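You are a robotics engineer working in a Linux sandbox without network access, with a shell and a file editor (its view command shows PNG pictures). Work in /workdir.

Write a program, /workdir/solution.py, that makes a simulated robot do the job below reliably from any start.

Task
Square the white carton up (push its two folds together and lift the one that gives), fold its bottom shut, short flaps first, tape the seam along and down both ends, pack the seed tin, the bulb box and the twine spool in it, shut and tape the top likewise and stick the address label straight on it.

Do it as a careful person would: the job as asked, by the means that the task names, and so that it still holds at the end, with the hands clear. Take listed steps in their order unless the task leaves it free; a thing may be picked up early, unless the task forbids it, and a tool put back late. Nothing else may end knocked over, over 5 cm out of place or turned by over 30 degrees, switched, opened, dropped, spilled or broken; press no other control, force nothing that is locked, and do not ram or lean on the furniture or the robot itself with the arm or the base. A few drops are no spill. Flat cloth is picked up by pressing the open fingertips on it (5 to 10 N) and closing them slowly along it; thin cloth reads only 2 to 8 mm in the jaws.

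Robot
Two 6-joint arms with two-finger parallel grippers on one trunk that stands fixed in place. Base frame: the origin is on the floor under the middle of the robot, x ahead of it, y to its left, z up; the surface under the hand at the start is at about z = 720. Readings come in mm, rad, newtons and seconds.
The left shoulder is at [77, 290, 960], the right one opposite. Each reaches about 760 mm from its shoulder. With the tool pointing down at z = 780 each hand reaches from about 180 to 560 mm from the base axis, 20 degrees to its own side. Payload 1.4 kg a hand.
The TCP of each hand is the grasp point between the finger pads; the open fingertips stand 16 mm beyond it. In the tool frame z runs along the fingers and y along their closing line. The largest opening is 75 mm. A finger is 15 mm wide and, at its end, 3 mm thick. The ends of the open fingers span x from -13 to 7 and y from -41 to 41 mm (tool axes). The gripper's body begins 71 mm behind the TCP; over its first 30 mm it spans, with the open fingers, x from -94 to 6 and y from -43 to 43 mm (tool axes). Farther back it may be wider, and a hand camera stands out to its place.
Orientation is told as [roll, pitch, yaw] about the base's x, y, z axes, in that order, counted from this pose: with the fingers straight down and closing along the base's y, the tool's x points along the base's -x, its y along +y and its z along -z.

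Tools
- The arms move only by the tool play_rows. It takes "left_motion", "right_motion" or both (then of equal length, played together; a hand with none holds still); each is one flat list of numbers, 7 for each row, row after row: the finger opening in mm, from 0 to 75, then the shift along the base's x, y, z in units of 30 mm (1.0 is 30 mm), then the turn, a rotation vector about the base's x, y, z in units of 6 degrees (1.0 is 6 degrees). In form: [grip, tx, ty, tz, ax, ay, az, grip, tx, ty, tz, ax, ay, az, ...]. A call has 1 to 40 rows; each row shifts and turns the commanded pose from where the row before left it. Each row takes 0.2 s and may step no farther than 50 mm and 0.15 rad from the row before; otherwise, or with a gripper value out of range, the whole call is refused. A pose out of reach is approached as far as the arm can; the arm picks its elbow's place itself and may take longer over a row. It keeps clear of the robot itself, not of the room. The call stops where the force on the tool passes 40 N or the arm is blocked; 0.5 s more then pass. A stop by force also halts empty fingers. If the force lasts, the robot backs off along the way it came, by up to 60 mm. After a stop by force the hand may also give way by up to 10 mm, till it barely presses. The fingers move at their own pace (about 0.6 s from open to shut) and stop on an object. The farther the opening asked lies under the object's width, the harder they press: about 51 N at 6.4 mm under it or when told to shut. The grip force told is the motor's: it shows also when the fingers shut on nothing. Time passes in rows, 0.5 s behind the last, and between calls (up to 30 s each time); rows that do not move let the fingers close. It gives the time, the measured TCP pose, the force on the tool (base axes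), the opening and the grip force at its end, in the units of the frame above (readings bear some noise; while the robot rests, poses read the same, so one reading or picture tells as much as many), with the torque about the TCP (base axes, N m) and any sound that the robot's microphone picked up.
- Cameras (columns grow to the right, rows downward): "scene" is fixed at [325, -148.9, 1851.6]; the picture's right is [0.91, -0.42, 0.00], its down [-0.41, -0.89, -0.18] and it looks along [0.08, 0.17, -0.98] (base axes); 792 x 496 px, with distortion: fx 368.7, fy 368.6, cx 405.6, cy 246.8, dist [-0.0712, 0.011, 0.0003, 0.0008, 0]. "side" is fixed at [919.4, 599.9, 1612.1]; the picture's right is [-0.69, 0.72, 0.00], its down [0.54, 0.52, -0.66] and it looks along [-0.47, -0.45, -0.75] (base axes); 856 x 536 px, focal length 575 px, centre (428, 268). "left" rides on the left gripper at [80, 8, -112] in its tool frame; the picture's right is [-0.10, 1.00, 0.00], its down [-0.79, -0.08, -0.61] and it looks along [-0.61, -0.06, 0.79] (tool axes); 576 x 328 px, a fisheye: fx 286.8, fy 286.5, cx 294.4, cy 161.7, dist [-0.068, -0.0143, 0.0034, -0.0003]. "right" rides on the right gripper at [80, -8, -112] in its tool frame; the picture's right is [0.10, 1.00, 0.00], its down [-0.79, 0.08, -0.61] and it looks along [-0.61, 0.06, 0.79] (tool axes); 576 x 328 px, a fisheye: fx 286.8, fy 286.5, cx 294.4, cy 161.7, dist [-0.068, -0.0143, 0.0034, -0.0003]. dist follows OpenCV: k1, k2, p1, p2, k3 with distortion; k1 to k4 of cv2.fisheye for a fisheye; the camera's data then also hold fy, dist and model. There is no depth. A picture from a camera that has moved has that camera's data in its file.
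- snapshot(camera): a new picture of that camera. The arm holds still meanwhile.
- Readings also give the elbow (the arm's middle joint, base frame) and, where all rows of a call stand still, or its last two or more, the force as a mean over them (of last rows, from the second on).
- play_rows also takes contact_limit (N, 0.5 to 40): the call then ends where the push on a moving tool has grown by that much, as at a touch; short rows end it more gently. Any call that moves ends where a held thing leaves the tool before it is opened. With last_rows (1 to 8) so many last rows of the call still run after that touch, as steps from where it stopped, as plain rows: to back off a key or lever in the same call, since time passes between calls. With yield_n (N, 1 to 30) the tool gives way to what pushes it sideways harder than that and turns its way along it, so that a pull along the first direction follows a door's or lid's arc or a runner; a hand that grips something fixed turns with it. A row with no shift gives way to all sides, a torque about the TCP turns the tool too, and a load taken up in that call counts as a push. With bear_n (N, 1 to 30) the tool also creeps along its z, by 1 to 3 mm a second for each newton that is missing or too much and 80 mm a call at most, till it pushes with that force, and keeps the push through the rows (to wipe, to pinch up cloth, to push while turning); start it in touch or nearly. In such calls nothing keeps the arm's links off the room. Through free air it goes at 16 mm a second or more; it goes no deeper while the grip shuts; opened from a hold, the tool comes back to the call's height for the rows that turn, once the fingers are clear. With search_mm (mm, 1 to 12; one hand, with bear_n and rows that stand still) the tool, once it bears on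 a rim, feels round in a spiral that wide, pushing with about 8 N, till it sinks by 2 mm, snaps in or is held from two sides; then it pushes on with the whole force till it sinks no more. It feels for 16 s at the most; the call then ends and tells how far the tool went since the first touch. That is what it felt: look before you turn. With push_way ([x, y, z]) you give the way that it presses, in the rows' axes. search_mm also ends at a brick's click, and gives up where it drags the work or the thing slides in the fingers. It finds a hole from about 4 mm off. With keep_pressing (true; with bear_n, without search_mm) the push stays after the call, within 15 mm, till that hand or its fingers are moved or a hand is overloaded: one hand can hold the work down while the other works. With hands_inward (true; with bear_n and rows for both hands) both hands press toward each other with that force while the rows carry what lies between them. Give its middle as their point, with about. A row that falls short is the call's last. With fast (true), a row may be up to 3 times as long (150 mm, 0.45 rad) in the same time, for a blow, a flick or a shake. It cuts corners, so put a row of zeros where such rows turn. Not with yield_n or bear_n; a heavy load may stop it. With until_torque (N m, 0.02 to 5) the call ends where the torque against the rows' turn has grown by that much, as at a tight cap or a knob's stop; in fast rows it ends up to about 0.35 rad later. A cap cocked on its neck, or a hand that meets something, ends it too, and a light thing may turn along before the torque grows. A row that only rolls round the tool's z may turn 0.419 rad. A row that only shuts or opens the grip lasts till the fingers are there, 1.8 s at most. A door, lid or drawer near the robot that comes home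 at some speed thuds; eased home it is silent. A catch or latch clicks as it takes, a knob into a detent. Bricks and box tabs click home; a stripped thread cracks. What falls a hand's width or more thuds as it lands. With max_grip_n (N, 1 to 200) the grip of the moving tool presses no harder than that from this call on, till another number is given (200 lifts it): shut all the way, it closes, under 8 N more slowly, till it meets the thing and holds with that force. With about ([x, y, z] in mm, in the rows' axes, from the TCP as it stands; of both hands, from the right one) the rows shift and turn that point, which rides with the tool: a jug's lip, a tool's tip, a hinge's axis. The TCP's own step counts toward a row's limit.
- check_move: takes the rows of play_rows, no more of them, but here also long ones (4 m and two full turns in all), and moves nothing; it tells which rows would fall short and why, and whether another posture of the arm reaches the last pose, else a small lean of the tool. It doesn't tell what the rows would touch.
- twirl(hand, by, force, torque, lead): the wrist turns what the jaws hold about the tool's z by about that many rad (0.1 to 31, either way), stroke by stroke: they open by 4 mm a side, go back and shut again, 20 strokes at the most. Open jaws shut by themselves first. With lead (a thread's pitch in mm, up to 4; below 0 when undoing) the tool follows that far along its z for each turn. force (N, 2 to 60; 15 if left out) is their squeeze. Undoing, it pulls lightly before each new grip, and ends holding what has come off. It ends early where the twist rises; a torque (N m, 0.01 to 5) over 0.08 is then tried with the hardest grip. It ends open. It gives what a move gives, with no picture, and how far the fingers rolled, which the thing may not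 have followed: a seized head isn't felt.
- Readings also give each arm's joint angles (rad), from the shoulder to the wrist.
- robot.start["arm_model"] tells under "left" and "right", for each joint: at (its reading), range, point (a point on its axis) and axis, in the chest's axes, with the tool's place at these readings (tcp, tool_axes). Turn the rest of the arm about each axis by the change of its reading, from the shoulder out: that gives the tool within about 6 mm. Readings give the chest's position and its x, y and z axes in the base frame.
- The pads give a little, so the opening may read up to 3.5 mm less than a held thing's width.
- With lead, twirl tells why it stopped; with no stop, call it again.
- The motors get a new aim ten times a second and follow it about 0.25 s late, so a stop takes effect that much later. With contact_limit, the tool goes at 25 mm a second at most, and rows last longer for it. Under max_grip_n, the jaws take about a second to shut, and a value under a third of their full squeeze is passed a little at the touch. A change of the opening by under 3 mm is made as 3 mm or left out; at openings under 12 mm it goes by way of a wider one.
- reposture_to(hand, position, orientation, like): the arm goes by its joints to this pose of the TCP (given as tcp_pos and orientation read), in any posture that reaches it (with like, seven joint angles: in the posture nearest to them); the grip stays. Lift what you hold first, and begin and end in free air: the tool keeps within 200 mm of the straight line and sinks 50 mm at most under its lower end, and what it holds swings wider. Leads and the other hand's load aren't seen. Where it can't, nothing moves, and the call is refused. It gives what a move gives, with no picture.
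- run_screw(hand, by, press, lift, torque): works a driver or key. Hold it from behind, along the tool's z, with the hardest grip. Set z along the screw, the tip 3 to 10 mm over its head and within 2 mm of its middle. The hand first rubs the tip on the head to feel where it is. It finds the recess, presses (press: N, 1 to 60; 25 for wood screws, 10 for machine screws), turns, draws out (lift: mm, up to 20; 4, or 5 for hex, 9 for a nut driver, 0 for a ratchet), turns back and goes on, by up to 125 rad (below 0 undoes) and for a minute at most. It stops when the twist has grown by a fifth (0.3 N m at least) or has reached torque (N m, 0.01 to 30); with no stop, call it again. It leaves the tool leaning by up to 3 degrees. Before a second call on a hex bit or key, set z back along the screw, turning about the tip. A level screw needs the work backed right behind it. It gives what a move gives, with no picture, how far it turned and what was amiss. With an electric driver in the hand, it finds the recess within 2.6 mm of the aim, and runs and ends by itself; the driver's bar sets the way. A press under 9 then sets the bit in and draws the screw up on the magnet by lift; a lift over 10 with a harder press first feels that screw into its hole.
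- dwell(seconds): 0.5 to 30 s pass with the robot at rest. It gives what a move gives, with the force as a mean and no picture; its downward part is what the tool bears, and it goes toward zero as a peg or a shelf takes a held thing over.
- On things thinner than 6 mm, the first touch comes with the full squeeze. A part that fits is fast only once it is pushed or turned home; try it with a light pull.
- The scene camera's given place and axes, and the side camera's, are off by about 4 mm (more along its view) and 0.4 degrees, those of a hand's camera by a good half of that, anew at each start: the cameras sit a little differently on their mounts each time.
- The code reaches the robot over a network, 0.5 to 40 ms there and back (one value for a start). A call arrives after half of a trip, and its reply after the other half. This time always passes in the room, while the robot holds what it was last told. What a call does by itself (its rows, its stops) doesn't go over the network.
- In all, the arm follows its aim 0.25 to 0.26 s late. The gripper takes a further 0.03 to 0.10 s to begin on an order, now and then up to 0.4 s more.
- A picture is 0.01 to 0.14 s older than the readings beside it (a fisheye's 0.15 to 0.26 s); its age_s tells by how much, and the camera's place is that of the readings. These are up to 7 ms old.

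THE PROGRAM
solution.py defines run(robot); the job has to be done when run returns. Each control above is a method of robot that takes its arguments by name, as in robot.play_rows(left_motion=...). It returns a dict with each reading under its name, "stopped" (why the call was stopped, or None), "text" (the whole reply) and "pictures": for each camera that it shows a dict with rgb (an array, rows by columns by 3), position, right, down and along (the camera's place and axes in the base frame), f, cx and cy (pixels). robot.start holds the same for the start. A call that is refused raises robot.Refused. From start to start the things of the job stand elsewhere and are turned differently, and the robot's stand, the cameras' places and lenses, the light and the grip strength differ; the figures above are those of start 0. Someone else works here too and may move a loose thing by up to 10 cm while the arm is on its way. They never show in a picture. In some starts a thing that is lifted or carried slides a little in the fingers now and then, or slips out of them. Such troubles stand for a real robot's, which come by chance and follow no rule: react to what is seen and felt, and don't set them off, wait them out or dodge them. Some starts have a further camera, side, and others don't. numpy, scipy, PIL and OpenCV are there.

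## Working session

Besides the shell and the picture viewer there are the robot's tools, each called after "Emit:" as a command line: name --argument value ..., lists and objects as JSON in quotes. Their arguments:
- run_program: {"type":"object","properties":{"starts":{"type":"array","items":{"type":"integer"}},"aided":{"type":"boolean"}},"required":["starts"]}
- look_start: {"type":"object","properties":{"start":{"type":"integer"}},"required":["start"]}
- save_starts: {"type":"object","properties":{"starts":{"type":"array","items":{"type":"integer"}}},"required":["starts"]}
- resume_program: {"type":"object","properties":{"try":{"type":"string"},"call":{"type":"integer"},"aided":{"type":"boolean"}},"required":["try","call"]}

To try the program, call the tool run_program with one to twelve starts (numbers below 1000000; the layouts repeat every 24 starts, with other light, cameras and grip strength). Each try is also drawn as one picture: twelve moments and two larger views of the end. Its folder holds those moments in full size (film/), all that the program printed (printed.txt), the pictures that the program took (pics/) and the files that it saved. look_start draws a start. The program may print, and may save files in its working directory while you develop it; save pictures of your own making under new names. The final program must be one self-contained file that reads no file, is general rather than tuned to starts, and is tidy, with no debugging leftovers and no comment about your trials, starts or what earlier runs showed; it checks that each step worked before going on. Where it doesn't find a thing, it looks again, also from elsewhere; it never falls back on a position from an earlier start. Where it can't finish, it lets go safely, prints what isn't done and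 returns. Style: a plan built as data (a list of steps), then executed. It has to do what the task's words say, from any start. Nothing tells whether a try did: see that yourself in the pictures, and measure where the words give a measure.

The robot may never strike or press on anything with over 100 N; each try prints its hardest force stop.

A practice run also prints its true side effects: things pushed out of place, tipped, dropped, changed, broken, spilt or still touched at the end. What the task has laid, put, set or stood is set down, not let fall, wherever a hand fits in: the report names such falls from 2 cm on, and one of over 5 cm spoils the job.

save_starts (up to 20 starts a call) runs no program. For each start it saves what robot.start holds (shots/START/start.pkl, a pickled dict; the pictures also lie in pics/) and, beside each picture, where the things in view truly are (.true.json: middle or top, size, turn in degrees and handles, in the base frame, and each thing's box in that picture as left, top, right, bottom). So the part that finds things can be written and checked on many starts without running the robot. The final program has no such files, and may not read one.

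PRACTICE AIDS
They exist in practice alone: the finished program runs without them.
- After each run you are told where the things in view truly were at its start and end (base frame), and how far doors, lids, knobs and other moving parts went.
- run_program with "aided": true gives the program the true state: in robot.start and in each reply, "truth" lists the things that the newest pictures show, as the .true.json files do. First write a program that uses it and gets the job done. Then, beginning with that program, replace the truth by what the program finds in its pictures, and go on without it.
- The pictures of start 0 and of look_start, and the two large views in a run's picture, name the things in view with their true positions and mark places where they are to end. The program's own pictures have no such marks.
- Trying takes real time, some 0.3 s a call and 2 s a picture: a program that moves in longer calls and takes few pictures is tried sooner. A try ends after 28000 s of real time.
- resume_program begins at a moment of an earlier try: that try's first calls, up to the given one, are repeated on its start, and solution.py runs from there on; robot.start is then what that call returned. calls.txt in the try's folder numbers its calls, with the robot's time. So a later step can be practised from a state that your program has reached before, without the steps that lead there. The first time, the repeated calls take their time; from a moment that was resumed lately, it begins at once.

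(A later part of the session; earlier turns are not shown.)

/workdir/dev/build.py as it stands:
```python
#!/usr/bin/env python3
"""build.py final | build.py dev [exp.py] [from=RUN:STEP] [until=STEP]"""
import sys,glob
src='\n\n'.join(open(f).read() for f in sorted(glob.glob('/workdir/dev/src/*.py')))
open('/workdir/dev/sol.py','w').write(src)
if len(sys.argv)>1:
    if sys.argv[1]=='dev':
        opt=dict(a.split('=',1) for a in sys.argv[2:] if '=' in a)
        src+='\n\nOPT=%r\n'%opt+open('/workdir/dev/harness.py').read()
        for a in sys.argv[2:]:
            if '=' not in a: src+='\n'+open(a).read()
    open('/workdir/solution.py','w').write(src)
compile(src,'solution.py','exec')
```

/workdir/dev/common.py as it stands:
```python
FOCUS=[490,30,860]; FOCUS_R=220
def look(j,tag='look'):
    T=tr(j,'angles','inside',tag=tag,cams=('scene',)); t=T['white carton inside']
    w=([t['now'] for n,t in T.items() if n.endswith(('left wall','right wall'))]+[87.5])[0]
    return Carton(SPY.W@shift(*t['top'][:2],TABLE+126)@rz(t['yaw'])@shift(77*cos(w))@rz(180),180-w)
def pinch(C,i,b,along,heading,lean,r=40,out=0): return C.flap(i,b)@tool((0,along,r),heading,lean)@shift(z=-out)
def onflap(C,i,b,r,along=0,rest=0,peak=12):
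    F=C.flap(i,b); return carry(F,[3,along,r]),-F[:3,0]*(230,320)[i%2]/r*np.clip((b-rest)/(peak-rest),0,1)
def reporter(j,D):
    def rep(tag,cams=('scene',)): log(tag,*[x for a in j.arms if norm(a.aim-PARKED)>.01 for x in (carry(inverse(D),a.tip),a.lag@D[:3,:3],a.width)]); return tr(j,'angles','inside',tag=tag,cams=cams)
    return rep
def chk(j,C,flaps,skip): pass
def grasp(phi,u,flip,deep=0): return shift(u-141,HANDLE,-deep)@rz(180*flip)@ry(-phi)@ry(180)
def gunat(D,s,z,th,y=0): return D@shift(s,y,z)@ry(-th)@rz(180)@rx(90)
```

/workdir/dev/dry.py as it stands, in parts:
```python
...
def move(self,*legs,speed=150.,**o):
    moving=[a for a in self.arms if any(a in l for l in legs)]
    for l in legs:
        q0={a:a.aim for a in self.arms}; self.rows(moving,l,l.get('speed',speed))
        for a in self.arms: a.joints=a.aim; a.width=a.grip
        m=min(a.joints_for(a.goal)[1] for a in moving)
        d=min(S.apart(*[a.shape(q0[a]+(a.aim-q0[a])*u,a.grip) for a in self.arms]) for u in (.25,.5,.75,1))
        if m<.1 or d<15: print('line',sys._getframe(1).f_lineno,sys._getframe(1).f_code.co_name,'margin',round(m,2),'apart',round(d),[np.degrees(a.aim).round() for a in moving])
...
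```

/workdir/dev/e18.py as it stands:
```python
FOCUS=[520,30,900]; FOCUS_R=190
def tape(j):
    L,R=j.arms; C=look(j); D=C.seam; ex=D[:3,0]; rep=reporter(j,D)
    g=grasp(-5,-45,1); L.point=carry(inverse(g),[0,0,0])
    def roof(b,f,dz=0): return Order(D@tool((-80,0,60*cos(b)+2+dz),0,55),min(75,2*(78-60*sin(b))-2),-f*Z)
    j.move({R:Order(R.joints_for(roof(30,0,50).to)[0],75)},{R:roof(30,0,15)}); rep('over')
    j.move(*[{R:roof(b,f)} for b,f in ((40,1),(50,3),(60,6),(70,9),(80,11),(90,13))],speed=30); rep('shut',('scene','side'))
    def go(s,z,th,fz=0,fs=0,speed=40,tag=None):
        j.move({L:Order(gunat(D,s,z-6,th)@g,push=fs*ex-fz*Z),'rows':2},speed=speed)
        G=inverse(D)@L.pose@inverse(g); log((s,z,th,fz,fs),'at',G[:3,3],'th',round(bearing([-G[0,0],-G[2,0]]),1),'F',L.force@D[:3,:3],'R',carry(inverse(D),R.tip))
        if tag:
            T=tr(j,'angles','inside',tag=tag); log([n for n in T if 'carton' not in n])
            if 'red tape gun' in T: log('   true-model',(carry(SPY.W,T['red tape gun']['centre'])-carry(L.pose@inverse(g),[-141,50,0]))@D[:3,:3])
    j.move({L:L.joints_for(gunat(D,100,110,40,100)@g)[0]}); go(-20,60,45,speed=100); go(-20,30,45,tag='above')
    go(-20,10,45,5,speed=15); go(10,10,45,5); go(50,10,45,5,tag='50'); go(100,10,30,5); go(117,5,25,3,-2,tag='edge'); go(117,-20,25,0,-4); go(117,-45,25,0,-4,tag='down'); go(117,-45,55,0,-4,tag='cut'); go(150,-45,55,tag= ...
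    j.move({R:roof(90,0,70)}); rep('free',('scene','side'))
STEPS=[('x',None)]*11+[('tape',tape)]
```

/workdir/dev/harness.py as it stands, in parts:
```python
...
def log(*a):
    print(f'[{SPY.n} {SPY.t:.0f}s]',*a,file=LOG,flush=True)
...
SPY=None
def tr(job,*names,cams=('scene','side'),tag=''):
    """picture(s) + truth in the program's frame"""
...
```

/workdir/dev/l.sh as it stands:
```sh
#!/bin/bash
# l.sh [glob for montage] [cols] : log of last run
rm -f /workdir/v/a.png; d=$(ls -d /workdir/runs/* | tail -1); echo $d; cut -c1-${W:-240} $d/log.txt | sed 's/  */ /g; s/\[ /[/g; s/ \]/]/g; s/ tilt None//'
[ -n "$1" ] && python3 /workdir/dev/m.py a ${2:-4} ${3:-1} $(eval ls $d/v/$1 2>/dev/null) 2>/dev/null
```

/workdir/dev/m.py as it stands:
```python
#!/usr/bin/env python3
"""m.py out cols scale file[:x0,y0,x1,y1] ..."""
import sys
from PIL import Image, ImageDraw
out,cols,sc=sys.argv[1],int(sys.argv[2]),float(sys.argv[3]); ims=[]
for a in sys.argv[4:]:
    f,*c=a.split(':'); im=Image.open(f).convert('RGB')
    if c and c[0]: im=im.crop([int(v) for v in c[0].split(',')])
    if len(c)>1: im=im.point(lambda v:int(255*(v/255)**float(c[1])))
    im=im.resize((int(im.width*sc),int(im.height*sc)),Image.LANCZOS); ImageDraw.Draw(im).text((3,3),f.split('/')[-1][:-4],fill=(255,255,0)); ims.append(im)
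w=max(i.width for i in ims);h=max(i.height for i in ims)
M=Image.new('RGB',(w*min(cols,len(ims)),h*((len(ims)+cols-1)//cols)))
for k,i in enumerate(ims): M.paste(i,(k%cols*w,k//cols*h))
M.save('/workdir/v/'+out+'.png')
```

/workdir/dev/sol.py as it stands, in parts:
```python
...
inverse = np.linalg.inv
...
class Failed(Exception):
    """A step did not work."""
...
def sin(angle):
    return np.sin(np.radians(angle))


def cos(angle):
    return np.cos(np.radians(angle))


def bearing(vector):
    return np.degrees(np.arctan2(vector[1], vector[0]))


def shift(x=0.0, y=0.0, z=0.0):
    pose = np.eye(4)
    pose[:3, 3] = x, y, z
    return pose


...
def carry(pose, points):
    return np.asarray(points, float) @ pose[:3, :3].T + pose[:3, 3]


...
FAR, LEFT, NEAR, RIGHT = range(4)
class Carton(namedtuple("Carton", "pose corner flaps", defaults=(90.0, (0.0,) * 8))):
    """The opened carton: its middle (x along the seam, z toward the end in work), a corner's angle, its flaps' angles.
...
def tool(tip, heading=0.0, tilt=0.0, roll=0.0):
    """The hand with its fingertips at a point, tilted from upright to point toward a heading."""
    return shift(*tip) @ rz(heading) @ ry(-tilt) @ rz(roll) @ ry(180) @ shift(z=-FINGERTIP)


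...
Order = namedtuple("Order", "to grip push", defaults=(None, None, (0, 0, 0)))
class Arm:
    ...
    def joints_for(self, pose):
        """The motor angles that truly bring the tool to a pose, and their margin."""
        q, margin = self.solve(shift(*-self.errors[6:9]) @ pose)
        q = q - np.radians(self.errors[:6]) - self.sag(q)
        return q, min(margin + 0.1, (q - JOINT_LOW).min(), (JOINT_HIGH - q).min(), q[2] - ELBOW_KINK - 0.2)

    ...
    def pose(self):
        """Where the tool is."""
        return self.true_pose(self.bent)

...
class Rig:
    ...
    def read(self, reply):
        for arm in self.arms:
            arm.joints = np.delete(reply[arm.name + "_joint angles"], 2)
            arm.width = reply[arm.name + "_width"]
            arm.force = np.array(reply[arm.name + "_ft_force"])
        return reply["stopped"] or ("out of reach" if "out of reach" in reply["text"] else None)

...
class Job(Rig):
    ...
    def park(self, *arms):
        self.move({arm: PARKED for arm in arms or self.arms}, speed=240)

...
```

Emit:
resume_program --try "062_start9" --call 217 --aided true

```text
start 9: the program ran to its end; ended at 411 s after 36 calls; force stops 0; side effects: gc gun is still touched; picture: runs/063_start9/film.png
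truly, at the start (base frame, mm): white carton middle [463.0, 48.0, 722.0], turned -80.0 degrees; seed tin middle [467.0, -377.0, 734.0], turned -94.0 degrees; white carton inside top [419.0, 40.0, 798.0], turned -80.0 degrees; bulb box middle [556.0, -482.0, 740.0], turned -179.0 degrees; twine spool middle [499.0, 547.0, 740.0], turned 79.0 degrees; address label middle [635.0, -251.0, 795.0], turned -99.0 degrees; red tape gun middle [598.0, 292.0, 749.0], turned 7.0 degrees
truly, at the end (base frame, mm): white carton middle [459.0, 44.0, 846.0], turned -128.0 degrees; seed tin middle [467.0, -377.0, 734.0], turned -94.0 degrees; white carton inside top [520.0, -3.0, 891.0], turned -128.0 degrees; bulb box middle [556.0, -482.0, 740.0], turned -179.0 degrees; twine spool middle [499.0, 547.0, 740.0], turned 79.0 degrees; address label middle [635.0, -251.0, 795.0], turned -99.0 degrees; red tape gun middle [631.0, 144.0, 1131.0], turned -137.0 degrees; white carton right bottom flap middle [478.0, -58.0, 896.0], turned to 85.4 degrees (shut 90.0, open 0.0); white carton front bottom flap middle [478.0, 29.0, 927.0], turned to 38.4 degrees (shut 90.0, open 0.0); white carton back bottom flap middle [565.0, -39.0, 930.0], turned to 30.3 degrees (shut 90.0, open 0.0); white carton right wall middle [454.0, -88.0, 846.0], turned to 89.4 degrees (shut 90.0, open 0.0); white carton left bottom flap middle [561.0, 51.0, 896.0], turned to 86.4 degrees (shut 90.0, open 0.0); white carton back wall middle [580.0, -51.0, 846.0], turned to 90.6 degrees (shut 90.0, open 0.0); white carton right top flap middle [454.0, -88.0, 762.0], turned to -0.0 degrees (shut 90.0, open 0.0); white carton left wall middle [585.0, 81.0, 846.0], turned to 89.4 degrees (shut 90.0, open 0.0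); white carton front top flap middle [460.0, 43.0, 758.0], turned to 1.1 degrees (shut 90.0, open 0.0)
truly, parts that move: white carton right bottom flap turns from 90 (shut) to 0 (open) degrees: 84.9 at the start, 84.9 to 88 on the way, 85.4 at the end; white carton front bottom flap turns from 90 (shut) to 0 (open) degrees: 1.4 at the start, -0.1 to 69 on the way, 38.4 at the end; white carton right wall turns from 90 (shut) to 0 (open) degrees: 89.9 at the start, 88.6 to 89.9 on the way, 89.4 at the end; white carton back bottom flap turns from 90 (shut) to 0 (open) degrees: 32.2 at the start, 30.3 to 32.2 on the way, 30.3 at the end; white carton left bottom flap turns from 90 (shut) to 0 (open) degrees: 84.8 at the start, 84.7 to 88.8 on the way, 86.4 at the end; white carton right top flap turns from 90 (shut) to 0 (open) degrees: 0 at the start, 0 to 0 on the way, -0 at the end; white carton back wall turns from 90 (shut) to 0 (open) degrees: 90.1 at the start, 90.1 to 91.4 on the way, 90.6 at the end; white carton front top flap turns from 90 (shut) to 0 (open) degrees: 1.8 at the start, 0.1 to 9.2 on the way, 1.1 at the end
```

```bash
cd /workdir; dev/l.sh '*side.png' 5 0.75
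```

```text
/workdir/runs/063_start9
[217 366s] == step 11 tape
[218 366s] #0 look fb=32.2 ft=1.1 lb=85.7 | inside [509.8 13.2 891.] yaw -132.0 
[219 371s] over [152.2 166.7 2.7] [-0. 0.6 -0.2] 21.8 [-83.1 4.5 64.6] [3. -4.4 4.3] 74.6
[220 371s] #1 over bb=30.3 bt=0.8 bw=90.6 fb=32.2 ft=1.1 lb=85.7 rb=85.4 rw=89.4 | inside [509.8 13.2 891.] yaw -132.0 
[221 375s] shut [151.7 166.6 3.4] [0.5 0.7 -0.9] 21.8 [-85.1 12.5 8.4] [5. -12.4 -6.6] 36.8
[223 375s] #2 shut bb=30.3 bt=1.3 bw=90.7 fb=57.3 lb=87.9 lw=89.3 rb=87.1 rw=89.3 | inside [520.8 5.2 891.] yaw -128.0 
[225 384s] (-20, 60, 45, 0, 0) at [-21.6 3.3 55.1] th 44.6 F [0.6 -0.4 -1.] R [-84.3 12.9 8.6]
[226 385s] (-20, 30, 45, 0, 0) at [-20.5 -3.5 42.5] th 44.5 F [1.4 1.8 2.4] R [-84.3 12.7 8.4]
[228 385s] #3 above bb=30.3 bt=1 bw=90.7 fb=57.9 lb=88 lw=89.3 rb=87.2 rw=89.3 | inside [520.8 5.2 891.] yaw -128.0 
[228 385s] ['seed tin', 'bulb box', 'twine spool', 'address label', 'red tape gun']
[228 385s] true-model [-1.3 -2.3 11.5]
[229 387s] (-20, 10, 45, 5, 0) at [-21.1 -8.9 33.7] th 44.7 F [1.1 3.3 8.6] R [-84.6 10.5 5.7]
[230 389s] (10, 10, 45, 5, 0) at [-6.3 -7.1 33.1] th 43.4 F [-5. 4.6 4.7] R [-84.5 12.2 5.1]
[231 391s] (50, 10, 45, 5, 0) at [32.2 -4.5 31.4] th 42.9 F [-6.2 5.1 4.3] R [-84.3 13.1 5.5]
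[233 391s] #4 50 bb=30.3 bw=90.8 fb=63.6 ft=2.5 lb=88.3 rb=87.6 rw=89.2 | inside [517.8 7.2 891.] yaw -128.0 
[233 391s] ['seed tin', 'bulb box', 'twine spool', 'address label', 'red tape gun']
[233 391s] true-model [-2.5 -0.8 15.5]
[234 394s] (100, 10, 30, 5, 0) at [82.6 -1. 29.4] th 27.6 F [-7.2 6.2 4.9] R [-84.8 14.1 4.9]
[235 396s] (117, 5, 25, 3, -2) at [88.2 -0.3 29.9] th 20.2 F [-8.9 5.7 2.9] R [-84.8 14.6 5.]
[237 396s] #5 edge bb=30.3 bw=90.8 fb=64 ft=3.5 lb=88.3 rb=87.7 rw=89.2 | inside [516.8 8.2 891.] yaw -128.0 
[237 396s] ['seed tin', 'bulb box', 'twine spool', 'address label', 'red tape gun']
[237 396s] true-model [0.3 -2.3 14.]
[238 397s] (117, -20, 25, 0, -4) at [84.4 0.1 30.] th 17.6 F [1.8 -2.1 4.8] R [-84.8 14.6 5.]
[239 399s] (117, -45, 25, 0, -4) at [77.8 1.2 28.7] th 14.1 F [1.2 -0.1 7.7] R [-84.8 15.8 4.4]
[241 399s] #6 down bb=30.3 bw=90.8 fb=64.9 ft=4.9 lb=88.4 rb=87.7 rw=89.2 | inside [515.8 9.2 891.] yaw -128.0 
[241 399s] ['seed tin', 'bulb box', 'twine spool', 'address label', 'red tape gun']
[241 399s] true-model [4.6 -2.4 14.1]
[242 402s] (117, -45, 55, 0, -4) at [61.9 4.9 27.7] th 46.5 F [4.5 -1.1 6.9] R [-84.6 20.4 4.3]
[244 402s] #7 cut bb=30.3 bw=90.8 fb=67.9 ft=9 lb=88.6 rb=88 rw=89.2 | inside [510.8 13.2 891.] yaw -128.0 
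[244 402s] ['seed tin', 'bulb box', 'twine spool', 'address label', 'red tape gun']
[244 402s] true-model [-1.1 -0.8 13.4]
[245 404s] (150, -45, 55, 0, 0) at [103.7 -1.6 22.2] th 48.3 F [-7.1 8.2 6.2] R [-84.3 20.2 4.7]
[247 404s] #8 off bb=30.3 bw=90.9 fb=69 ft=9.2 lb=88.6 rb=88 rw=89.1 | inside [510.8 13.2 891.] yaw -128.0 
[247 404s] ['seed tin', 'bulb box', 'twine spool', 'address label', 'red tape gun']
[247 404s] true-model [-2.4 1.2 17.1]
[248 409s] (150, 80, 55, 0, 0) at [142.3 1.8 76.1] th 55.2 F [-7.4 8.1 -8.5] R [-84.2 20.6 4.7]
[250 409s] #9 up bb=30.3 bw=90.9 fb=68.3 ft=9 lb=88.6 rb=88 rw=89.1 | inside [510.8 13.2 891.] yaw -128.0 
[250 409s] ['seed tin', 'bulb box', 'twine spool', 'address label', 'red tape gun']
[250 409s] true-model [-3.5 0.9 14.1]
[251 411s] free [142.7 1.4 76.1] [7.4 -1.4 -2.] 21.8 [-84.3 6.8 72.8] [4.2 -6.8 -0.9] 33.8
[253 411s] #10 free bb=30.3 bw=90.6 fb=38.4 ft=1.1 lb=86.4 lw=89.4 rb=85.4 rw=89.4 | inside [513.8 -1.8 891.] yaw -128.0 
[253 411s] == end 12
```

View /workdir/v/a.png

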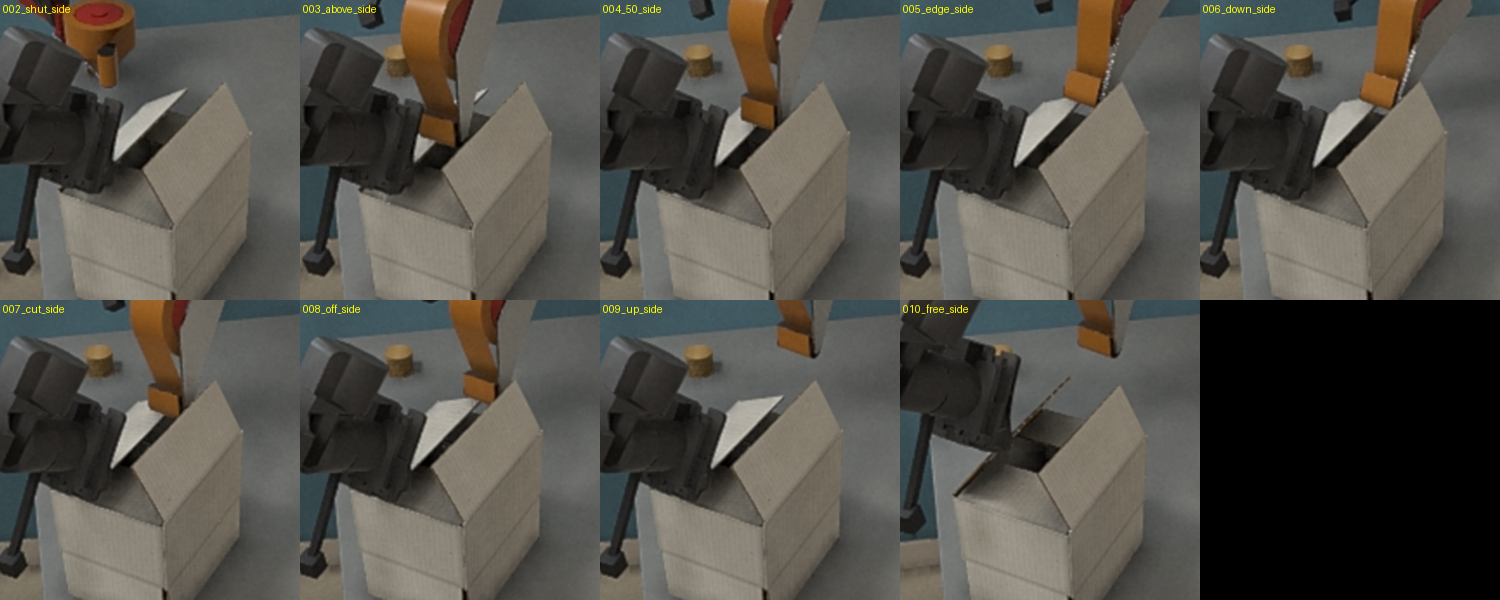

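```bash
cd /workdir; python3 - <<'E'
p='/workdir/dev/e18.py'; s=open(p).read()
s=s.replace("def tape(j):","""def deepen(j):
    L,R=j.arms; C=look(j); D=C.seam; h=bearing(D[:,0]); rep=reporter(j,D)
    for i,s in ((RIGHT,1),(LEFT,-1)):
        def at(b,rest=32): p,f=onflap(C,i,b,60,-60*s,rest,rest+33); return Order(tool(p,h+10*s,55),0,f)
        j.move({R:Order(R.joints_for(shift(z=50)@at(15).to)[0],0)},{R:at(15)},*[{R:at(b),'speed':50} for b in (32,45,60,75,93)]); rep('deep')
        j.move(*[{R:at(b).to} for b in (70,50,30)],{R:shift(z=50)@at(30).to})
def hold(j):
    L,R=j.arms; j.C=C=look(j); D=C.seam; rep=reporter(j,D)
    def roof(b,f,dz=0): return Order(D@tool((-80,0,60*cos(b)+2+dz),0,55),min(75,2*(78-60*sin(b))-2),-f*Z)
    j.move({R:Order(R.joints_for(roof(30,0,50).to)[0],75)},{R:roof(30,0,15)}); rep('over')
    j.move(*[{R:roof(b,f)} for b,f in ((40,1),(50,3),(60,6),(70,9),(80,11),(90,13))],speed=30); rep('shut',('scene','side')); j.C=tuple(look(j))
def tape(j):""")
a=s.index("def tape(j):"); t=s[a:]
t=t.replace("C=look(j)","C=Carton(*j.C)")
t='\n'.join(l for l in t.split('\n') if 'roof(' not in l or 'free' in l).replace("roof(90,0,70)","shift(z=70)@R.goal").replace("[('tape',tape)]","[('deepen',deepen),('hold',hold),('tape',tape)]").replace("log([n for n in T if 'carton' not in n])","[log(n,T[n]) for n in T if 'tape' in n and 'gun' not in n]")
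open(p,'w').write(s[:a]+t)
E
python3 dev/build.py dev dev/common.py dev/e18.py from=062_start9:11; python3 dev/dry.py 'look=lambda *a,**k: Carton(shift(509,13,TABLE+126)@rz(48))'
```

```text
[]
```

Emit:
resume_program --try "062_start9" --call 217 --aided true

```text
start 9: the program ran to its end; ended at 425 s after 44 calls; force stops 0; side effects: gc gun is still touched; picture: runs/064_start9/film.png
truly, at the start (base frame, mm): white carton middle [463.0, 48.0, 722.0], turned -80.0 degrees; seed tin middle [467.0, -377.0, 734.0], turned -94.0 degrees; white carton inside top [419.0, 40.0, 798.0], turned -80.0 degrees; bulb box middle [556.0, -482.0, 740.0], turned -179.0 degrees; twine spool middle [499.0, 547.0, 740.0], turned 79.0 degrees; address label middle [635.0, -251.0, 795.0], turned -99.0 degrees; red tape gun middle [598.0, 292.0, 749.0], turned 7.0 degrees
truly, at the end (base frame, mm): white carton middle [546.0, 151.0, 846.0], turned -118.0 degrees; seed tin middle [467.0, -377.0, 734.0], turned -94.0 degrees; white carton inside top [614.0, 115.0, 891.0], turned -118.0 degrees; bulb box middle [556.0, -482.0, 740.0], turned -179.0 degrees; twine spool middle [499.0, 547.0, 740.0], turned 79.0 degrees; address label middle [635.0, -251.0, 795.0], turned -99.0 degrees; red tape gun middle [636.0, 162.0, 1123.0], turned -126.0 degrees; white carton right bottom flap middle [581.0, 55.0, 897.0], turned to 83.9 degrees (shut 90.0, open 0.0); white carton right wall middle [564.0, 21.0, 846.0], turned to 90.1 degrees (shut 90.0, open 0.0); white carton front bottom flap middle [560.0, 144.0, 932.0], turned to 25.3 degrees (shut 90.0, open 0.0); white carton back bottom flap middle [665.0, 88.0, 930.0], turned to 29.2 degrees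 (shut 90.0, open 0.0); white carton left bottom flap middle [646.0, 176.0, 897.0], turned to 84.7 degrees (shut 90.0, open 0.0); white carton right top flap middle [563.0, 21.0, 762.0], turned to 0.0 degrees (shut 90.0, open 0.0); white carton left wall middle [664.0, 210.0, 846.0], turned to 90.1 degrees (shut 90.0, open 0.0); white carton front top flap middle [546.0, 151.0, 758.0], turned to -0.0 degrees (shut 90.0, open 0.0); white carton back wall middle [682.0, 79.0, 846.0], turned to 89.9 degrees (shut 90.0, open 0.0)
truly, parts that move: white carton front bottom flap turns from 90 (shut) to 0 (open) degrees: 32.2 at the start, 25.3 to 32.2 on the way, 25.3 at the end; white carton left bottom flap turns from 90 (shut) to 0 (open) degrees: 85.7 at the start, 84.2 to 96.1 on the way, 84.7 at the end; white carton front top flap turns from 90 (shut) to 0 (open) degrees: 1.1 at the start, -3 to 1.6 on the way, -0 at the end; white carton right wall turns from 90 (shut) to 0 (open) degrees: 89.9 at the start, 89.9 to 92 on the way, 90.1 at the end; white carton right bottom flap turns from 90 (shut) to 0 (open) degrees: 84.8 at the start, 83.9 to 102.2 on the way, 83.9 at the end; white carton back wall turns from 90 (shut) to 0 (open) degrees: 90.1 at the start, 88 to 90.1 on the way, 89.9 at the end; white carton back bottom flap turns from 90 (shut) to 0 (open) degrees: 31.7 at the start, 29.2 to 31.7 on the way, 29.2 at the end; white carton right top flap turns from 90 (shut) to 0 (open) degrees: 0 at the start, 0 to 0 on the way, 0 at the end
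```

```bash
cd /workdir; dev/l.sh '*side.png' 5 0.75
```

```text
/workdir/runs/064_start9
[217 366s] == step 11 deepen
[218 366s] #0 look fb=32.2 ft=1.1 lb=85.7 | inside [509.8 13.2 891.] yaw -132.0 
[219 374s] deep [245.3 329.2 -11.5] [1.2 0.2 -1.9] 21.8 [-85.3 -11.1 -39.8] [28.6 -5.2 39.5] 0.0
[220 374s] #1 deep bb=31.7 bt=-0.9 bw=90.1 fb=31.3 ft=1.6 lb=84.8 rb=84.8 rw=89.9 | inside [478.9 56.2 891.] yaw -145.0 
[222 381s] deep [244.8 330.3 -11.3] [1.7 -0.8 -2.2] 21.8 [-67.2 20.6 -7.6] [3.8 -4.2 7.3] 0.0
[223 381s] #2 deep bb=30.4 bw=90.1 fb=30.5 ft=0.9 lb=84.6 rb=102.2 rw=89.9 | inside [485.9 41.2 891.] yaw -137.0 
[224 383s] == step 12 hold
[225 383s] #3 look bb=29.2 bw=90.1 fb=29.2 ft=0.9 lb=84.3 rb=84.3 rw=89.9 | inside [485.9 41.2 891.] yaw -137.0 
[226 385s] over [209.7 313.4 -11.8] [2.4 -0.9 -1.7] 21.8 [-80.9 3.7 67.3] [0.8 -3.7 1.5] 75.0
[227 385s] #4 over bb=29.2 bw=90.1 fb=29.3 ft=0.9 lb=84.3 rb=84.3 rw=89.9 | inside [485.9 41.2 891.] yaw -137.0 
[228 389s] shut [209.9 313.4 -11.] [2.2 -0.8 -2.4] 21.8 [-84.6 12.4 -3.2] [4.5 -12.4 5.1] 32.8
[230 389s] #5 shut bb=29.2 bt=3.9 bw=90.1 fb=25.8 ft=-3 lb=84.3 lw=89.9 rb=87.6 rw=89.9 | inside [513.8 20.2 891.] yaw -128.0 
[231 389s] #6 look bb=29.2 bt=3.9 bw=90.1 fb=25.7 ft=-3 lb=84.3 lw=89.9 rb=87.6 rw=89.9 | inside [513.8 20.2 891.] yaw -128.0 
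[231 389s] == step 13 tape
[233 398s] (-20, 60, 45, 0, 0) at [-22.8 4.5 53.8] th 44.3 F [0.4 0.3 0.] R [-81.8 60.3 -3.6]
[234 399s] (-20, 30, 45, 0, 0) at [-19.9 2.1 23.4] th 44.4 F [-0.2 0.4 -1.5] R [-81.8 60.3 -3.6]
[236 399s] #7 above bb=29.2 bt=3.9 bw=90.1 fb=25.6 ft=-3 lb=84.2 lw=89.9 rb=87.7 rw=89.9 | inside [513.8 20.2 891.] yaw -128.0 
[236 399s] true-model [-1. -3.4 10.6]
[237 402s] (-20, 10, 45, 5, 0) at [-16.4 20.3 -33.1] th 45.4 F [0.4 0.3 -1.9] R [-81.4 60.2 -3.3]
[238 403s] (10, 10, 45, 5, 0) at [-0.1 21.1 -33.9] th 45.2 F [-5.5 5.9 -3.6] R [-81.4 60.2 -3.3]
[239 405s] (50, 10, 45, 5, 0) at [21.2 21.9 -24.4] th 42.7 F [-7.2 6.2 -3.7] R [-81.4 60.2 -3.3]
[241 405s] #8 50 bb=29.2 bt=2.1 bw=88 fb=25.5 ft=-3 lb=92.8 rb=87.8 rw=92 | inside [513.8 21.2 891.] yaw -128.0 
[241 405s] true-model [-0.9 -4.1 11.1]
[242 408s] (100, 10, 30, 5, 0) at [94. 11.3 -27.4] th 31.0 F [-7.3 6.1 -2.3] R [-158.9 76.1 -90.1]
[243 410s] (117, 5, 25, 3, -2) at [96.9 9.3 -16.9] th 24.2 F [-7.4 6. -2.] R [-158.9 76.1 -90.1]
[245 410s] #9 edge bb=29.2 bt=1.3 bw=89.9 fb=25.3 ft=-1 lb=88.2 rb=83.9 rw=90.1 | inside [577.9 82.1 891.] yaw -124.0 
[245 410s] true-model [2. -4.3 11.3]
[246 412s] (117, -20, 25, 0, -4) at [86.7 12. -15.3] th 21.4 F [0.4 -0.8 -1.2] R [-158.9 76.1 -90.1]
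[247 413s] (117, -45, 25, 0, -4) at [83.9 12.4 -33.2] th 20.7 F [1. -0.3 0.] R [-159.1 75.4 -90.1]
[249 413s] #10 down bb=29.2 bt=1.3 bw=89.9 fb=25.3 ft=-1 lb=96.1 rb=83.9 rw=90.1 | inside [577.9 82.1 891.] yaw -124.0 
[249 413s] true-model [4.4 -4.6 12.2]
[250 417s] (117, -45, 55, 0, -4) at [73.2 14.1 -45.6] th 48.2 F [4.7 -5.5 -5.4] R [-159.1 75.4 -90.1]
[252 417s] #11 cut bb=29.2 bt=1 bw=89.9 fb=25.3 lb=84.7 rb=83.9 rw=90.1
[252 417s] true-model [0.8 -5.4 10.9]
[253 419s] (150, -45, 55, 0, 0) at [139.7 3.3 -48.2] th 53.9 F [-6.1 6.4 -4.2] R [-159.3 75.5 -90.2]
[255 419s] #12 off bb=29.2 bt=1 bw=89.9 fb=25.3 lb=84.7 lw=90.1 rb=83.9 rw=90.1 | inside [606.9 116.1 891.] yaw -118.0 
[255 419s] true-model [-0.8 -4. 12.4]
[256 423s] (150, 80, 55, 0, 0) at [146.2 -1.9 70.8] th 54.9 F [-3. 3.1 -7.8] R [-159.3 75.5 -90.2]
[258 423s] #13 up bb=29.2 bw=89.9 fb=25.3 lb=84.7 lw=90.1 rb=83.9 rw=90.1 | inside [607.9 116.1 891.] yaw -118.0 
[258 423s] true-model [-2.1 -1.9 11.7]
[259 425s] free [145.4 -1. 70.7] [4.6 1. 3.4] 21.8 [-87.1 52.9 68.9] [7.1 -5.3 2.8] 32.4
[261 425s] #14 free bb=29.2 bw=89.9 fb=25.3 lb=84.7 lw=90.1 rb=83.9 rw=90.1 | inside [607.9 116.1 891.] yaw -118.0 
[261 425s] == end 14
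```

View /workdir/v/a.png

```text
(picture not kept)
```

```bash
cd /workdir
python3 - <<'E'
p='/workdir/dev/e18.py'; s=open(p).read()
a=s.index("def deepen(j):"); b=s.index("def hold(j):")
s=s[:a]+'''def need(T,low):
    if any(t['now']<low for n,t in T.items() if n.endswith(('front bottom flap','back bottom flap'))): raise Failed('flaps')
def deepen(j):
    L,R=j.arms; C=look(j); D=C.seam; h=bearing(D[:,0]); rep=reporter(j,D)
    def at(b,dz=0,k=1):
        legs={}
        for a,i,al,hd,t in ((R,RIGHT,10,0,55),(L,LEFT,-10,-90,50)):
            p,f=onflap(C,i,b,55,al,25,55); legs[a]=Order(tool(p+dz*Z,h+hd,t),0,f*k)
        return legs
    j.move({a:Order(a.joints_for(o.to)[0],0) for a,o in at(10,50).items()},at(10),*[{**at(b),'speed':40} for b in (30,42,55)]); rep('deep')
    j.move(*[at(b) for b in (68,80,95)],speed=40); need(rep('deep',('scene','side')),80)
    j.move(*[at(b,0,0) for b in (70,50,30)],at(30,50,0)); j.park(); look(j)
'''+s[b:]
s=s.replace("rep('shut',('scene','side'));","need(rep('shut',('scene','side')),80);").replace("*11+[('deepen',deepen),","*10+[('deepen',deepen),('regrasp',regrasp),").replace("s,z-6,th","s,z-10,th,3")
open(p,'w').write(s)
E
python3 dev/build.py dev dev/common.py dev/e17.py dev/e18.py from=062_start9:10; python3 dev/dry.py 'look=lambda *a,**k: Carton(shift(509,13,TABLE+126)@rz(48))'
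```

```text
line 800 deepen margin 1.2 apart 10 [array([ 27.,  20., 102.,  10.,  78.,  -9.]), array([ 27.,  27.,  95.,   2.,  71., -10.])]
line 801 deepen margin 1.21 apart 2 [array([ 27.,  22., 102.,   8.,  78.,  -9.]), array([ 28.,  27.,  97.,  -1.,  72., -10.])]
line 801 deepen margin 1.22 apart -2 [array([ 28.,  23., 102.,   6.,  78.,  -9.]), array([ 28.,  28.,  98.,  -3.,  72., -10.])]
line 801 deepen margin 1.22 apart -4 [array([ 28.,  25., 104.,   3.,  78.,  -9.]), array([ 28.,  29., 100.,  -6.,  72., -10.])]
line 802 deepen margin 1.22 apart -3 [array([ 27.,  22., 102.,   8.,  78.,  -9.]), array([ 28.,  27.,  97.,  -1.,  72., -10.])]
line 802 deepen margin 1.19 apart 4 [array([ 27.,  19., 103.,  10.,  78.,  -9.]), array([ 26.,  27.,  94.,   3.,  71., -11.])]
[]
```

Emit:
resume_program --try "062_start9" --call 173 --aided true

```text
start 9: the program ran to its end; ended at 416 s after 76 calls; force stops 0; side effects: gc gun is still touched; picture: runs/065_start9/film.png
truly, at the start (base frame, mm): white carton middle [463.0, 48.0, 722.0], turned -80.0 degrees; seed tin middle [467.0, -377.0, 734.0], turned -94.0 degrees; white carton inside top [419.0, 40.0, 798.0], turned -80.0 degrees; bulb box middle [556.0, -482.0, 740.0], turned -179.0 degrees; twine spool middle [499.0, 547.0, 740.0], turned 79.0 degrees; address label middle [635.0, -251.0, 795.0], turned -99.0 degrees; red tape gun middle [598.0, 292.0, 749.0], turned 7.0 degrees
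truly, at the end (base frame, mm): white carton middle [456.0, 68.0, 846.0], turned -133.0 degrees; seed tin middle [467.0, -377.0, 734.0], turned -94.0 degrees; white carton inside top [513.0, 16.0, 891.0], turned -133.0 degrees; bulb box middle [556.0, -482.0, 740.0], turned -179.0 degrees; twine spool middle [499.0, 547.0, 740.0], turned 79.0 degrees; address label middle [635.0, -251.0, 795.0], turned -99.0 degrees; red tape gun middle [637.0, 151.0, 1118.0], turned -132.0 degrees; white carton right bottom flap middle [466.0, -35.0, 893.0], turned to 90.0 degrees (shut 90.0, open 0.0); white carton right wall middle [440.0, -63.0, 846.0], turned to 89.9 degrees (shut 90.0, open 0.0); white carton front bottom flap middle [484.0, 42.0, 897.0], turned to 90.3 degrees (shut 90.0, open 0.0); white carton back bottom flap middle [541.0, -10.0, 897.0], turned to 90.3 degrees (shut 90.0, open 0.0); white carton back wall middle [569.0, -36.0, 846.0], turned to 90.1 degrees (shut 90.0, open 0.0); white carton left bottom flap middle [559.0, 66.0, 893.0], turned to 90.0 degrees (shut 90.0, open 0.0); white carton right top flap middle [440.0, -63.0, 762.0], turned to 0.0 degrees (shut 90.0, open 0.0); white carton front top flap middle [457.0, 68.0, 758.0], turned to 0.8 degrees (shut 90.0, open 0.0); white carton back top flap middle [569.0, -36.0, 758.0], turned to 1.0 degrees (shut 90.0, open 0.0)
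truly, parts that move: white carton right bottom flap turns from 90 (shut) to 0 (open) degrees: 84.9 at the start, 84.9 to 90 on the way, 90 at the end; white carton front bottom flap turns from 90 (shut) to 0 (open) degrees: 1.4 at the start, -0.1 to 90.3 on the way, 90.3 at the end; white carton right wall turns from 90 (shut) to 0 (open) degrees: 89.9 at the start, 88.6 to 89.9 on the way, 89.9 at the end; white carton back bottom flap turns from 90 (shut) to 0 (open) degrees: 32.2 at the start, 30.3 to 90.3 on the way, 90.3 at the end; white carton left bottom flap turns from 90 (shut) to 0 (open) degrees: 84.8 at the start, 84.7 to 90 on the way, 90 at the end; white carton right top flap turns from 90 (shut) to 0 (open) degrees: 0 at the start, 0 to 0 on the way, 0 at the end; white carton back wall turns from 90 (shut) to 0 (open) degrees: 90.1 at the start, 90.1 to 91.4 on the way, 90.1 at the end; white carton front top flap turns from 90 (shut) to 0 (open) degrees: 1.8 at the start, 0.8 to 1.8 on the way, 0.8 at the end
```

```bash
cd /workdir; dev/l.sh '*side.png' 5 0.75 | grep -v ' tip\[\|margin'
```

```text
/workdir/runs/065_start9
[173 302s] == step 10 deepen
[174 302s] #0 look | inside [509.8 13.2 891.] yaw -132.0 
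[175 310s] deep [8.2 36.1 28.1] [-1.6 -3. 5.9] 0.0 [13.6 -32. 28.8] [-0.4 -1.1 5.1] 0.0
[176 310s] #1 deep bb=60.2 bt=1.1 bw=90.1 fb=60.3 ft=0.9 lb=87.7 rb=87.7 rw=89.9
[177 312s] deep [10.7 19.7 2.5] [-4. 1.7 -4.4] 0.0 [13.5 -32.2 1.6] [-0.2 10.8 -3.5] 0.0
[179 312s] #2 deep bb=88.4 bt=0.7 bw=90.1 fb=90.1 ft=1.4 lb=89.8 rb=89.8 rw=89.9
[182 320s] #3 look | inside [507.8 14.2 891.] yaw -132.0 
[182 320s] == step 11 regrasp
[196 344s] #4 put | red tape gun [540.2 365.2 749.] yaw -62.0 tilt 0 [720.0, 778.0] h[480.3 439.2 749.]
[196 344s] want [543.2 363.7 749.]
[212 372s] == step 12 hold
[213 372s] #5 look bb=43.9 fb=45.3 ft=0.8 lb=86.6 | inside [507.8 14.2 891.] yaw -132.0 
[214 377s] over [245.7 327.6 -14.1] [1.4 -0.2 0.7] 21.8 [-82.4 3.5 64.3] [2.3 -3.4 4.5] 75.0
[215 377s] #6 over bb=43.9 bt=1.4 bw=90.1 fb=45.3 ft=0.8 lb=86.6 rb=86.4 rw=89.9 | inside [507.8 14.2 891.] yaw -132.0 
[216 380s] shut [245.2 327.8 -14.2] [1.9 -0.5 0.8] 21.8 [-80.8 3.2 -1.4] [0.7 -3.2 3.2] 35.4
[218 380s] #7 shut bb=90.3 bt=0.9 bw=90.1 fb=90.3 ft=1 lb=90 rb=90 rw=89.9 | inside [505.8 17.2 891.] yaw -133.0 
[219 380s] #8 look bb=90.3 bt=0.9 bw=90.1 fb=90.3 ft=1 lb=90 rb=90 rw=89.9 | inside [505.8 17.2 891.] yaw -133.0 
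[219 380s] == step 13 tape
[221 389s] (-20, 60, 45, 0, 0) at [-20.7 5.3 53.1] th 44.8 F [0.6 -0.4 -1.2] R [-84.4 -1.5 -2.]
[222 391s] (-20, 30, 45, 0, 0) at [-19.2 5.1 19.4] th 44.9 F [-0.1 0.1 -1.4] R [-84.4 -1.5 -2.]
[224 391s] #9 above bb=90.3 bt=0.9 bw=90.1 fb=90.3 ft=1 lb=90 rb=90 rw=89.9 | inside [505.8 17.2 891.] yaw -133.0 
[224 391s] true-model [0.8 -3.3 12.2]
[225 393s] TEXT ['heard: rip']
[225 393s] (-20, 10, 45, 5, 0) at [-14.2 1.2 2.9] th 46.2 F [0.8 1.2 4.] R [-84.4 -1.1 -2.]
[226 394s] TEXT ['heard: rip']
[226 394s] (10, 10, 45, 5, 0) at [6.1 0.4 2.2] th 45.4 F [-5.4 4.1 0.3] R [-84. -1.2 -1.6]
[227 396s] TEXT ['heard: rip']
[227 396s] (50, 10, 45, 5, 0) at [44.8 -0.3 1.5] th 45.1 F [-4.7 4.6 0.6] R [-84. -1.2 -1.6]
[229 396s] #10 50 bb=90.3 bt=0.8 bw=90.1 fb=90.3 ft=0.9 lb=90 rb=90 rw=89.9 | inside [505.8 17.2 891.] yaw -133.0 
[229 396s] true-model [0.9 -2.2 13.8]
[230 399s] TEXT ['heard: rip, rip']
[230 399s] (100, 10, 30, 5, 0) at [94.7 0.5 0.4] th 30.2 F [-7.2 5.9 0.8] R [-84.3 -1.2 -2.]
[231 401s] (117, 5, 25, 3, -2) at [97.4 2.8 1.] th 23.1 F [-8.5 5.2 -1.1] R [-84.3 -1.2 -2.]
[233 401s] #11 edge bb=90.3 bt=0.8 bw=90.1 fb=90.3 ft=0.9 lb=90 rb=90 rw=89.9 | inside [505.8 17.2 891.] yaw -133.0 
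[233 401s] true-model [2.8 -3.1 13.2]
[234 403s] (117, -20, 25, 0, -4) at [83.6 9.2 2.5] th 19.3 F [0.3 -0.8 0.8] R [-84.3 -1.2 -2.]
[235 404s] TEXT ['heard: rip']
[235 404s] (117, -45, 25, 0, -4) at [79.7 9.7 0.7] th 16.8 F [-0. -1. 4.9] R [-84.1 -1.2 -1.9]
[237 404s] #12 down bb=90.3 bt=0.8 bw=90.1 fb=90.3 ft=0.9 lb=90 rb=90 rw=89.9 | inside [505.8 17.2 891.] yaw -133.0 
[237 404s] true-model [5.2 -3.6 13.4]
[238 408s] TEXT ['heard: rip']
[238 408s] (117, -45, 55, 0, -4) at [60.8 6.3 1.3] th 46.6 F [4.8 -3.2 3.5] R [-84.1 -1.2 -1.9]
[240 408s] #13 cut bb=90.3 bt=1 bw=90.1 fb=90.3 ft=0.8 lb=90 rb=90 rw=89.9 | inside [505.8 17.2 891.] yaw -133.0 
[240 408s] true-model [0.9 -2.7 13.6]
[241 410s] TEXT ['heard: rip']
[241 410s] (150, -45, 55, 0, 0) at [137.6 7.7 -60.8] th 53.5 F [-7. 6.7 -5.7] R [-83.8 -1.3 -1.5]
[243 410s] #14 off bb=90.3 bt=1 bw=90.1 fb=90.3 ft=0.8 lb=90 rb=90 rw=89.9 | inside [505.8 17.2 891.] yaw -133.0 
[243 410s] true-model [0.7 -3.6 14.3]
[244 414s] (150, 80, 55, 0, 0) at [146.5 2. 64.1] th 55.1 F [-6.1 4.5 -7.5] R [-83.8 -1.3 -1.5]
[246 414s] #15 up bb=90.3 bt=1 bw=90.1 fb=90.3 ft=0.8 lb=90 rb=90 rw=89.9 | inside [505.8 17.2 891.] yaw -133.0 
[246 414s] true-model [-2.1 -0.9 13.2]
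[247 416s] free [145.2 3.3 63.8] [4.8 -0.3 6.3] 21.8 [-90.4 0.8 67.2] [6.2 -5.7 4.5] 35.4
[249 416s] #16 free bb=90.3 bt=1 bw=90.1 fb=90.3 ft=0.8 lb=90 rb=90 rw=89.9 | inside [506.8 17.2 891.] yaw -133.0 
[249 416s] == end 14
```

View /workdir/v/a.png

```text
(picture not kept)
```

```bash
cd /workdir
cat >> dev/common.py <<'E'
def taper(j,D,g,off=(0,-3,12.5)):
    L,R=j.arms; L.point=carry(inverse(g),[0,0,0]); ex=D[:3,0]; E=D@shift(*-np.array(off))
    def go(s,z,th,fz=0,fs=0,speed=40,tag=None):
        j.move({L:Order(gunat(E,s,z,th)@g,push=fs*ex-fz*Z),'rows':2},speed=speed)
        G=inverse(E)@L.pose@inverse(g); out=[(s,z,th,fz,fs),'at',G[:3,3],round(bearing([-G[0,0],-G[2,0]]),1)]
        if tag:
            T=tr(j,'inside',tag=tag); [log(n,T[n]) for n in T if 'tape' in n and 'gun' not in n]
            if 'red tape gun' in T: out+=['t-m',(carry(SPY.W,T['red tape gun']['centre'])-carry(L.pose@inverse(g),[-141,50,0]))@D[:3,:3]]
        log(*out)
    return go
E
cat > dev/e19.py <<'E'
FOCUS=[560,70,880]; FOCUS_R=150
def tape(j):
    L,R=j.arms; C=Carton(*j.C); D=C.seam; g=grasp(-5,-45,1); go=taper(j,D,g)
    j.move({L:L.joints_for(gunat(D,100,110,40,100)@g)[0]}); go(20,60,45,speed=100); go(20,30,45); tr(j,cams=('left',),tag='cam')
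    go(20,16,45,speed=15);go(20,13,45,speed=15); go(20,12,45,2,speed=15); go(60,12,45,2); go(105,12,30,2); go(125,8,25,1,tag='edge'); go(128,-10,20); go(120,-25,20,0,-1); go(120,-50,20,0,-2,tag='down')
    for th in (35,45,55,65,75): go(120,-50,th,0,-2,tag='cut' if th>50 else None)
    go(160,-45,65,tag='off'); go(160,80,55,tag='up'); tr(j,cams=('left',),tag='cam')
STEPS=[('x',None)]*13+[('tape',tape)]
E
python3 dev/build.py dev dev/common.py dev/e19.py from=065_start9:13; python3 dev/dry.py
```

```text
[]
```

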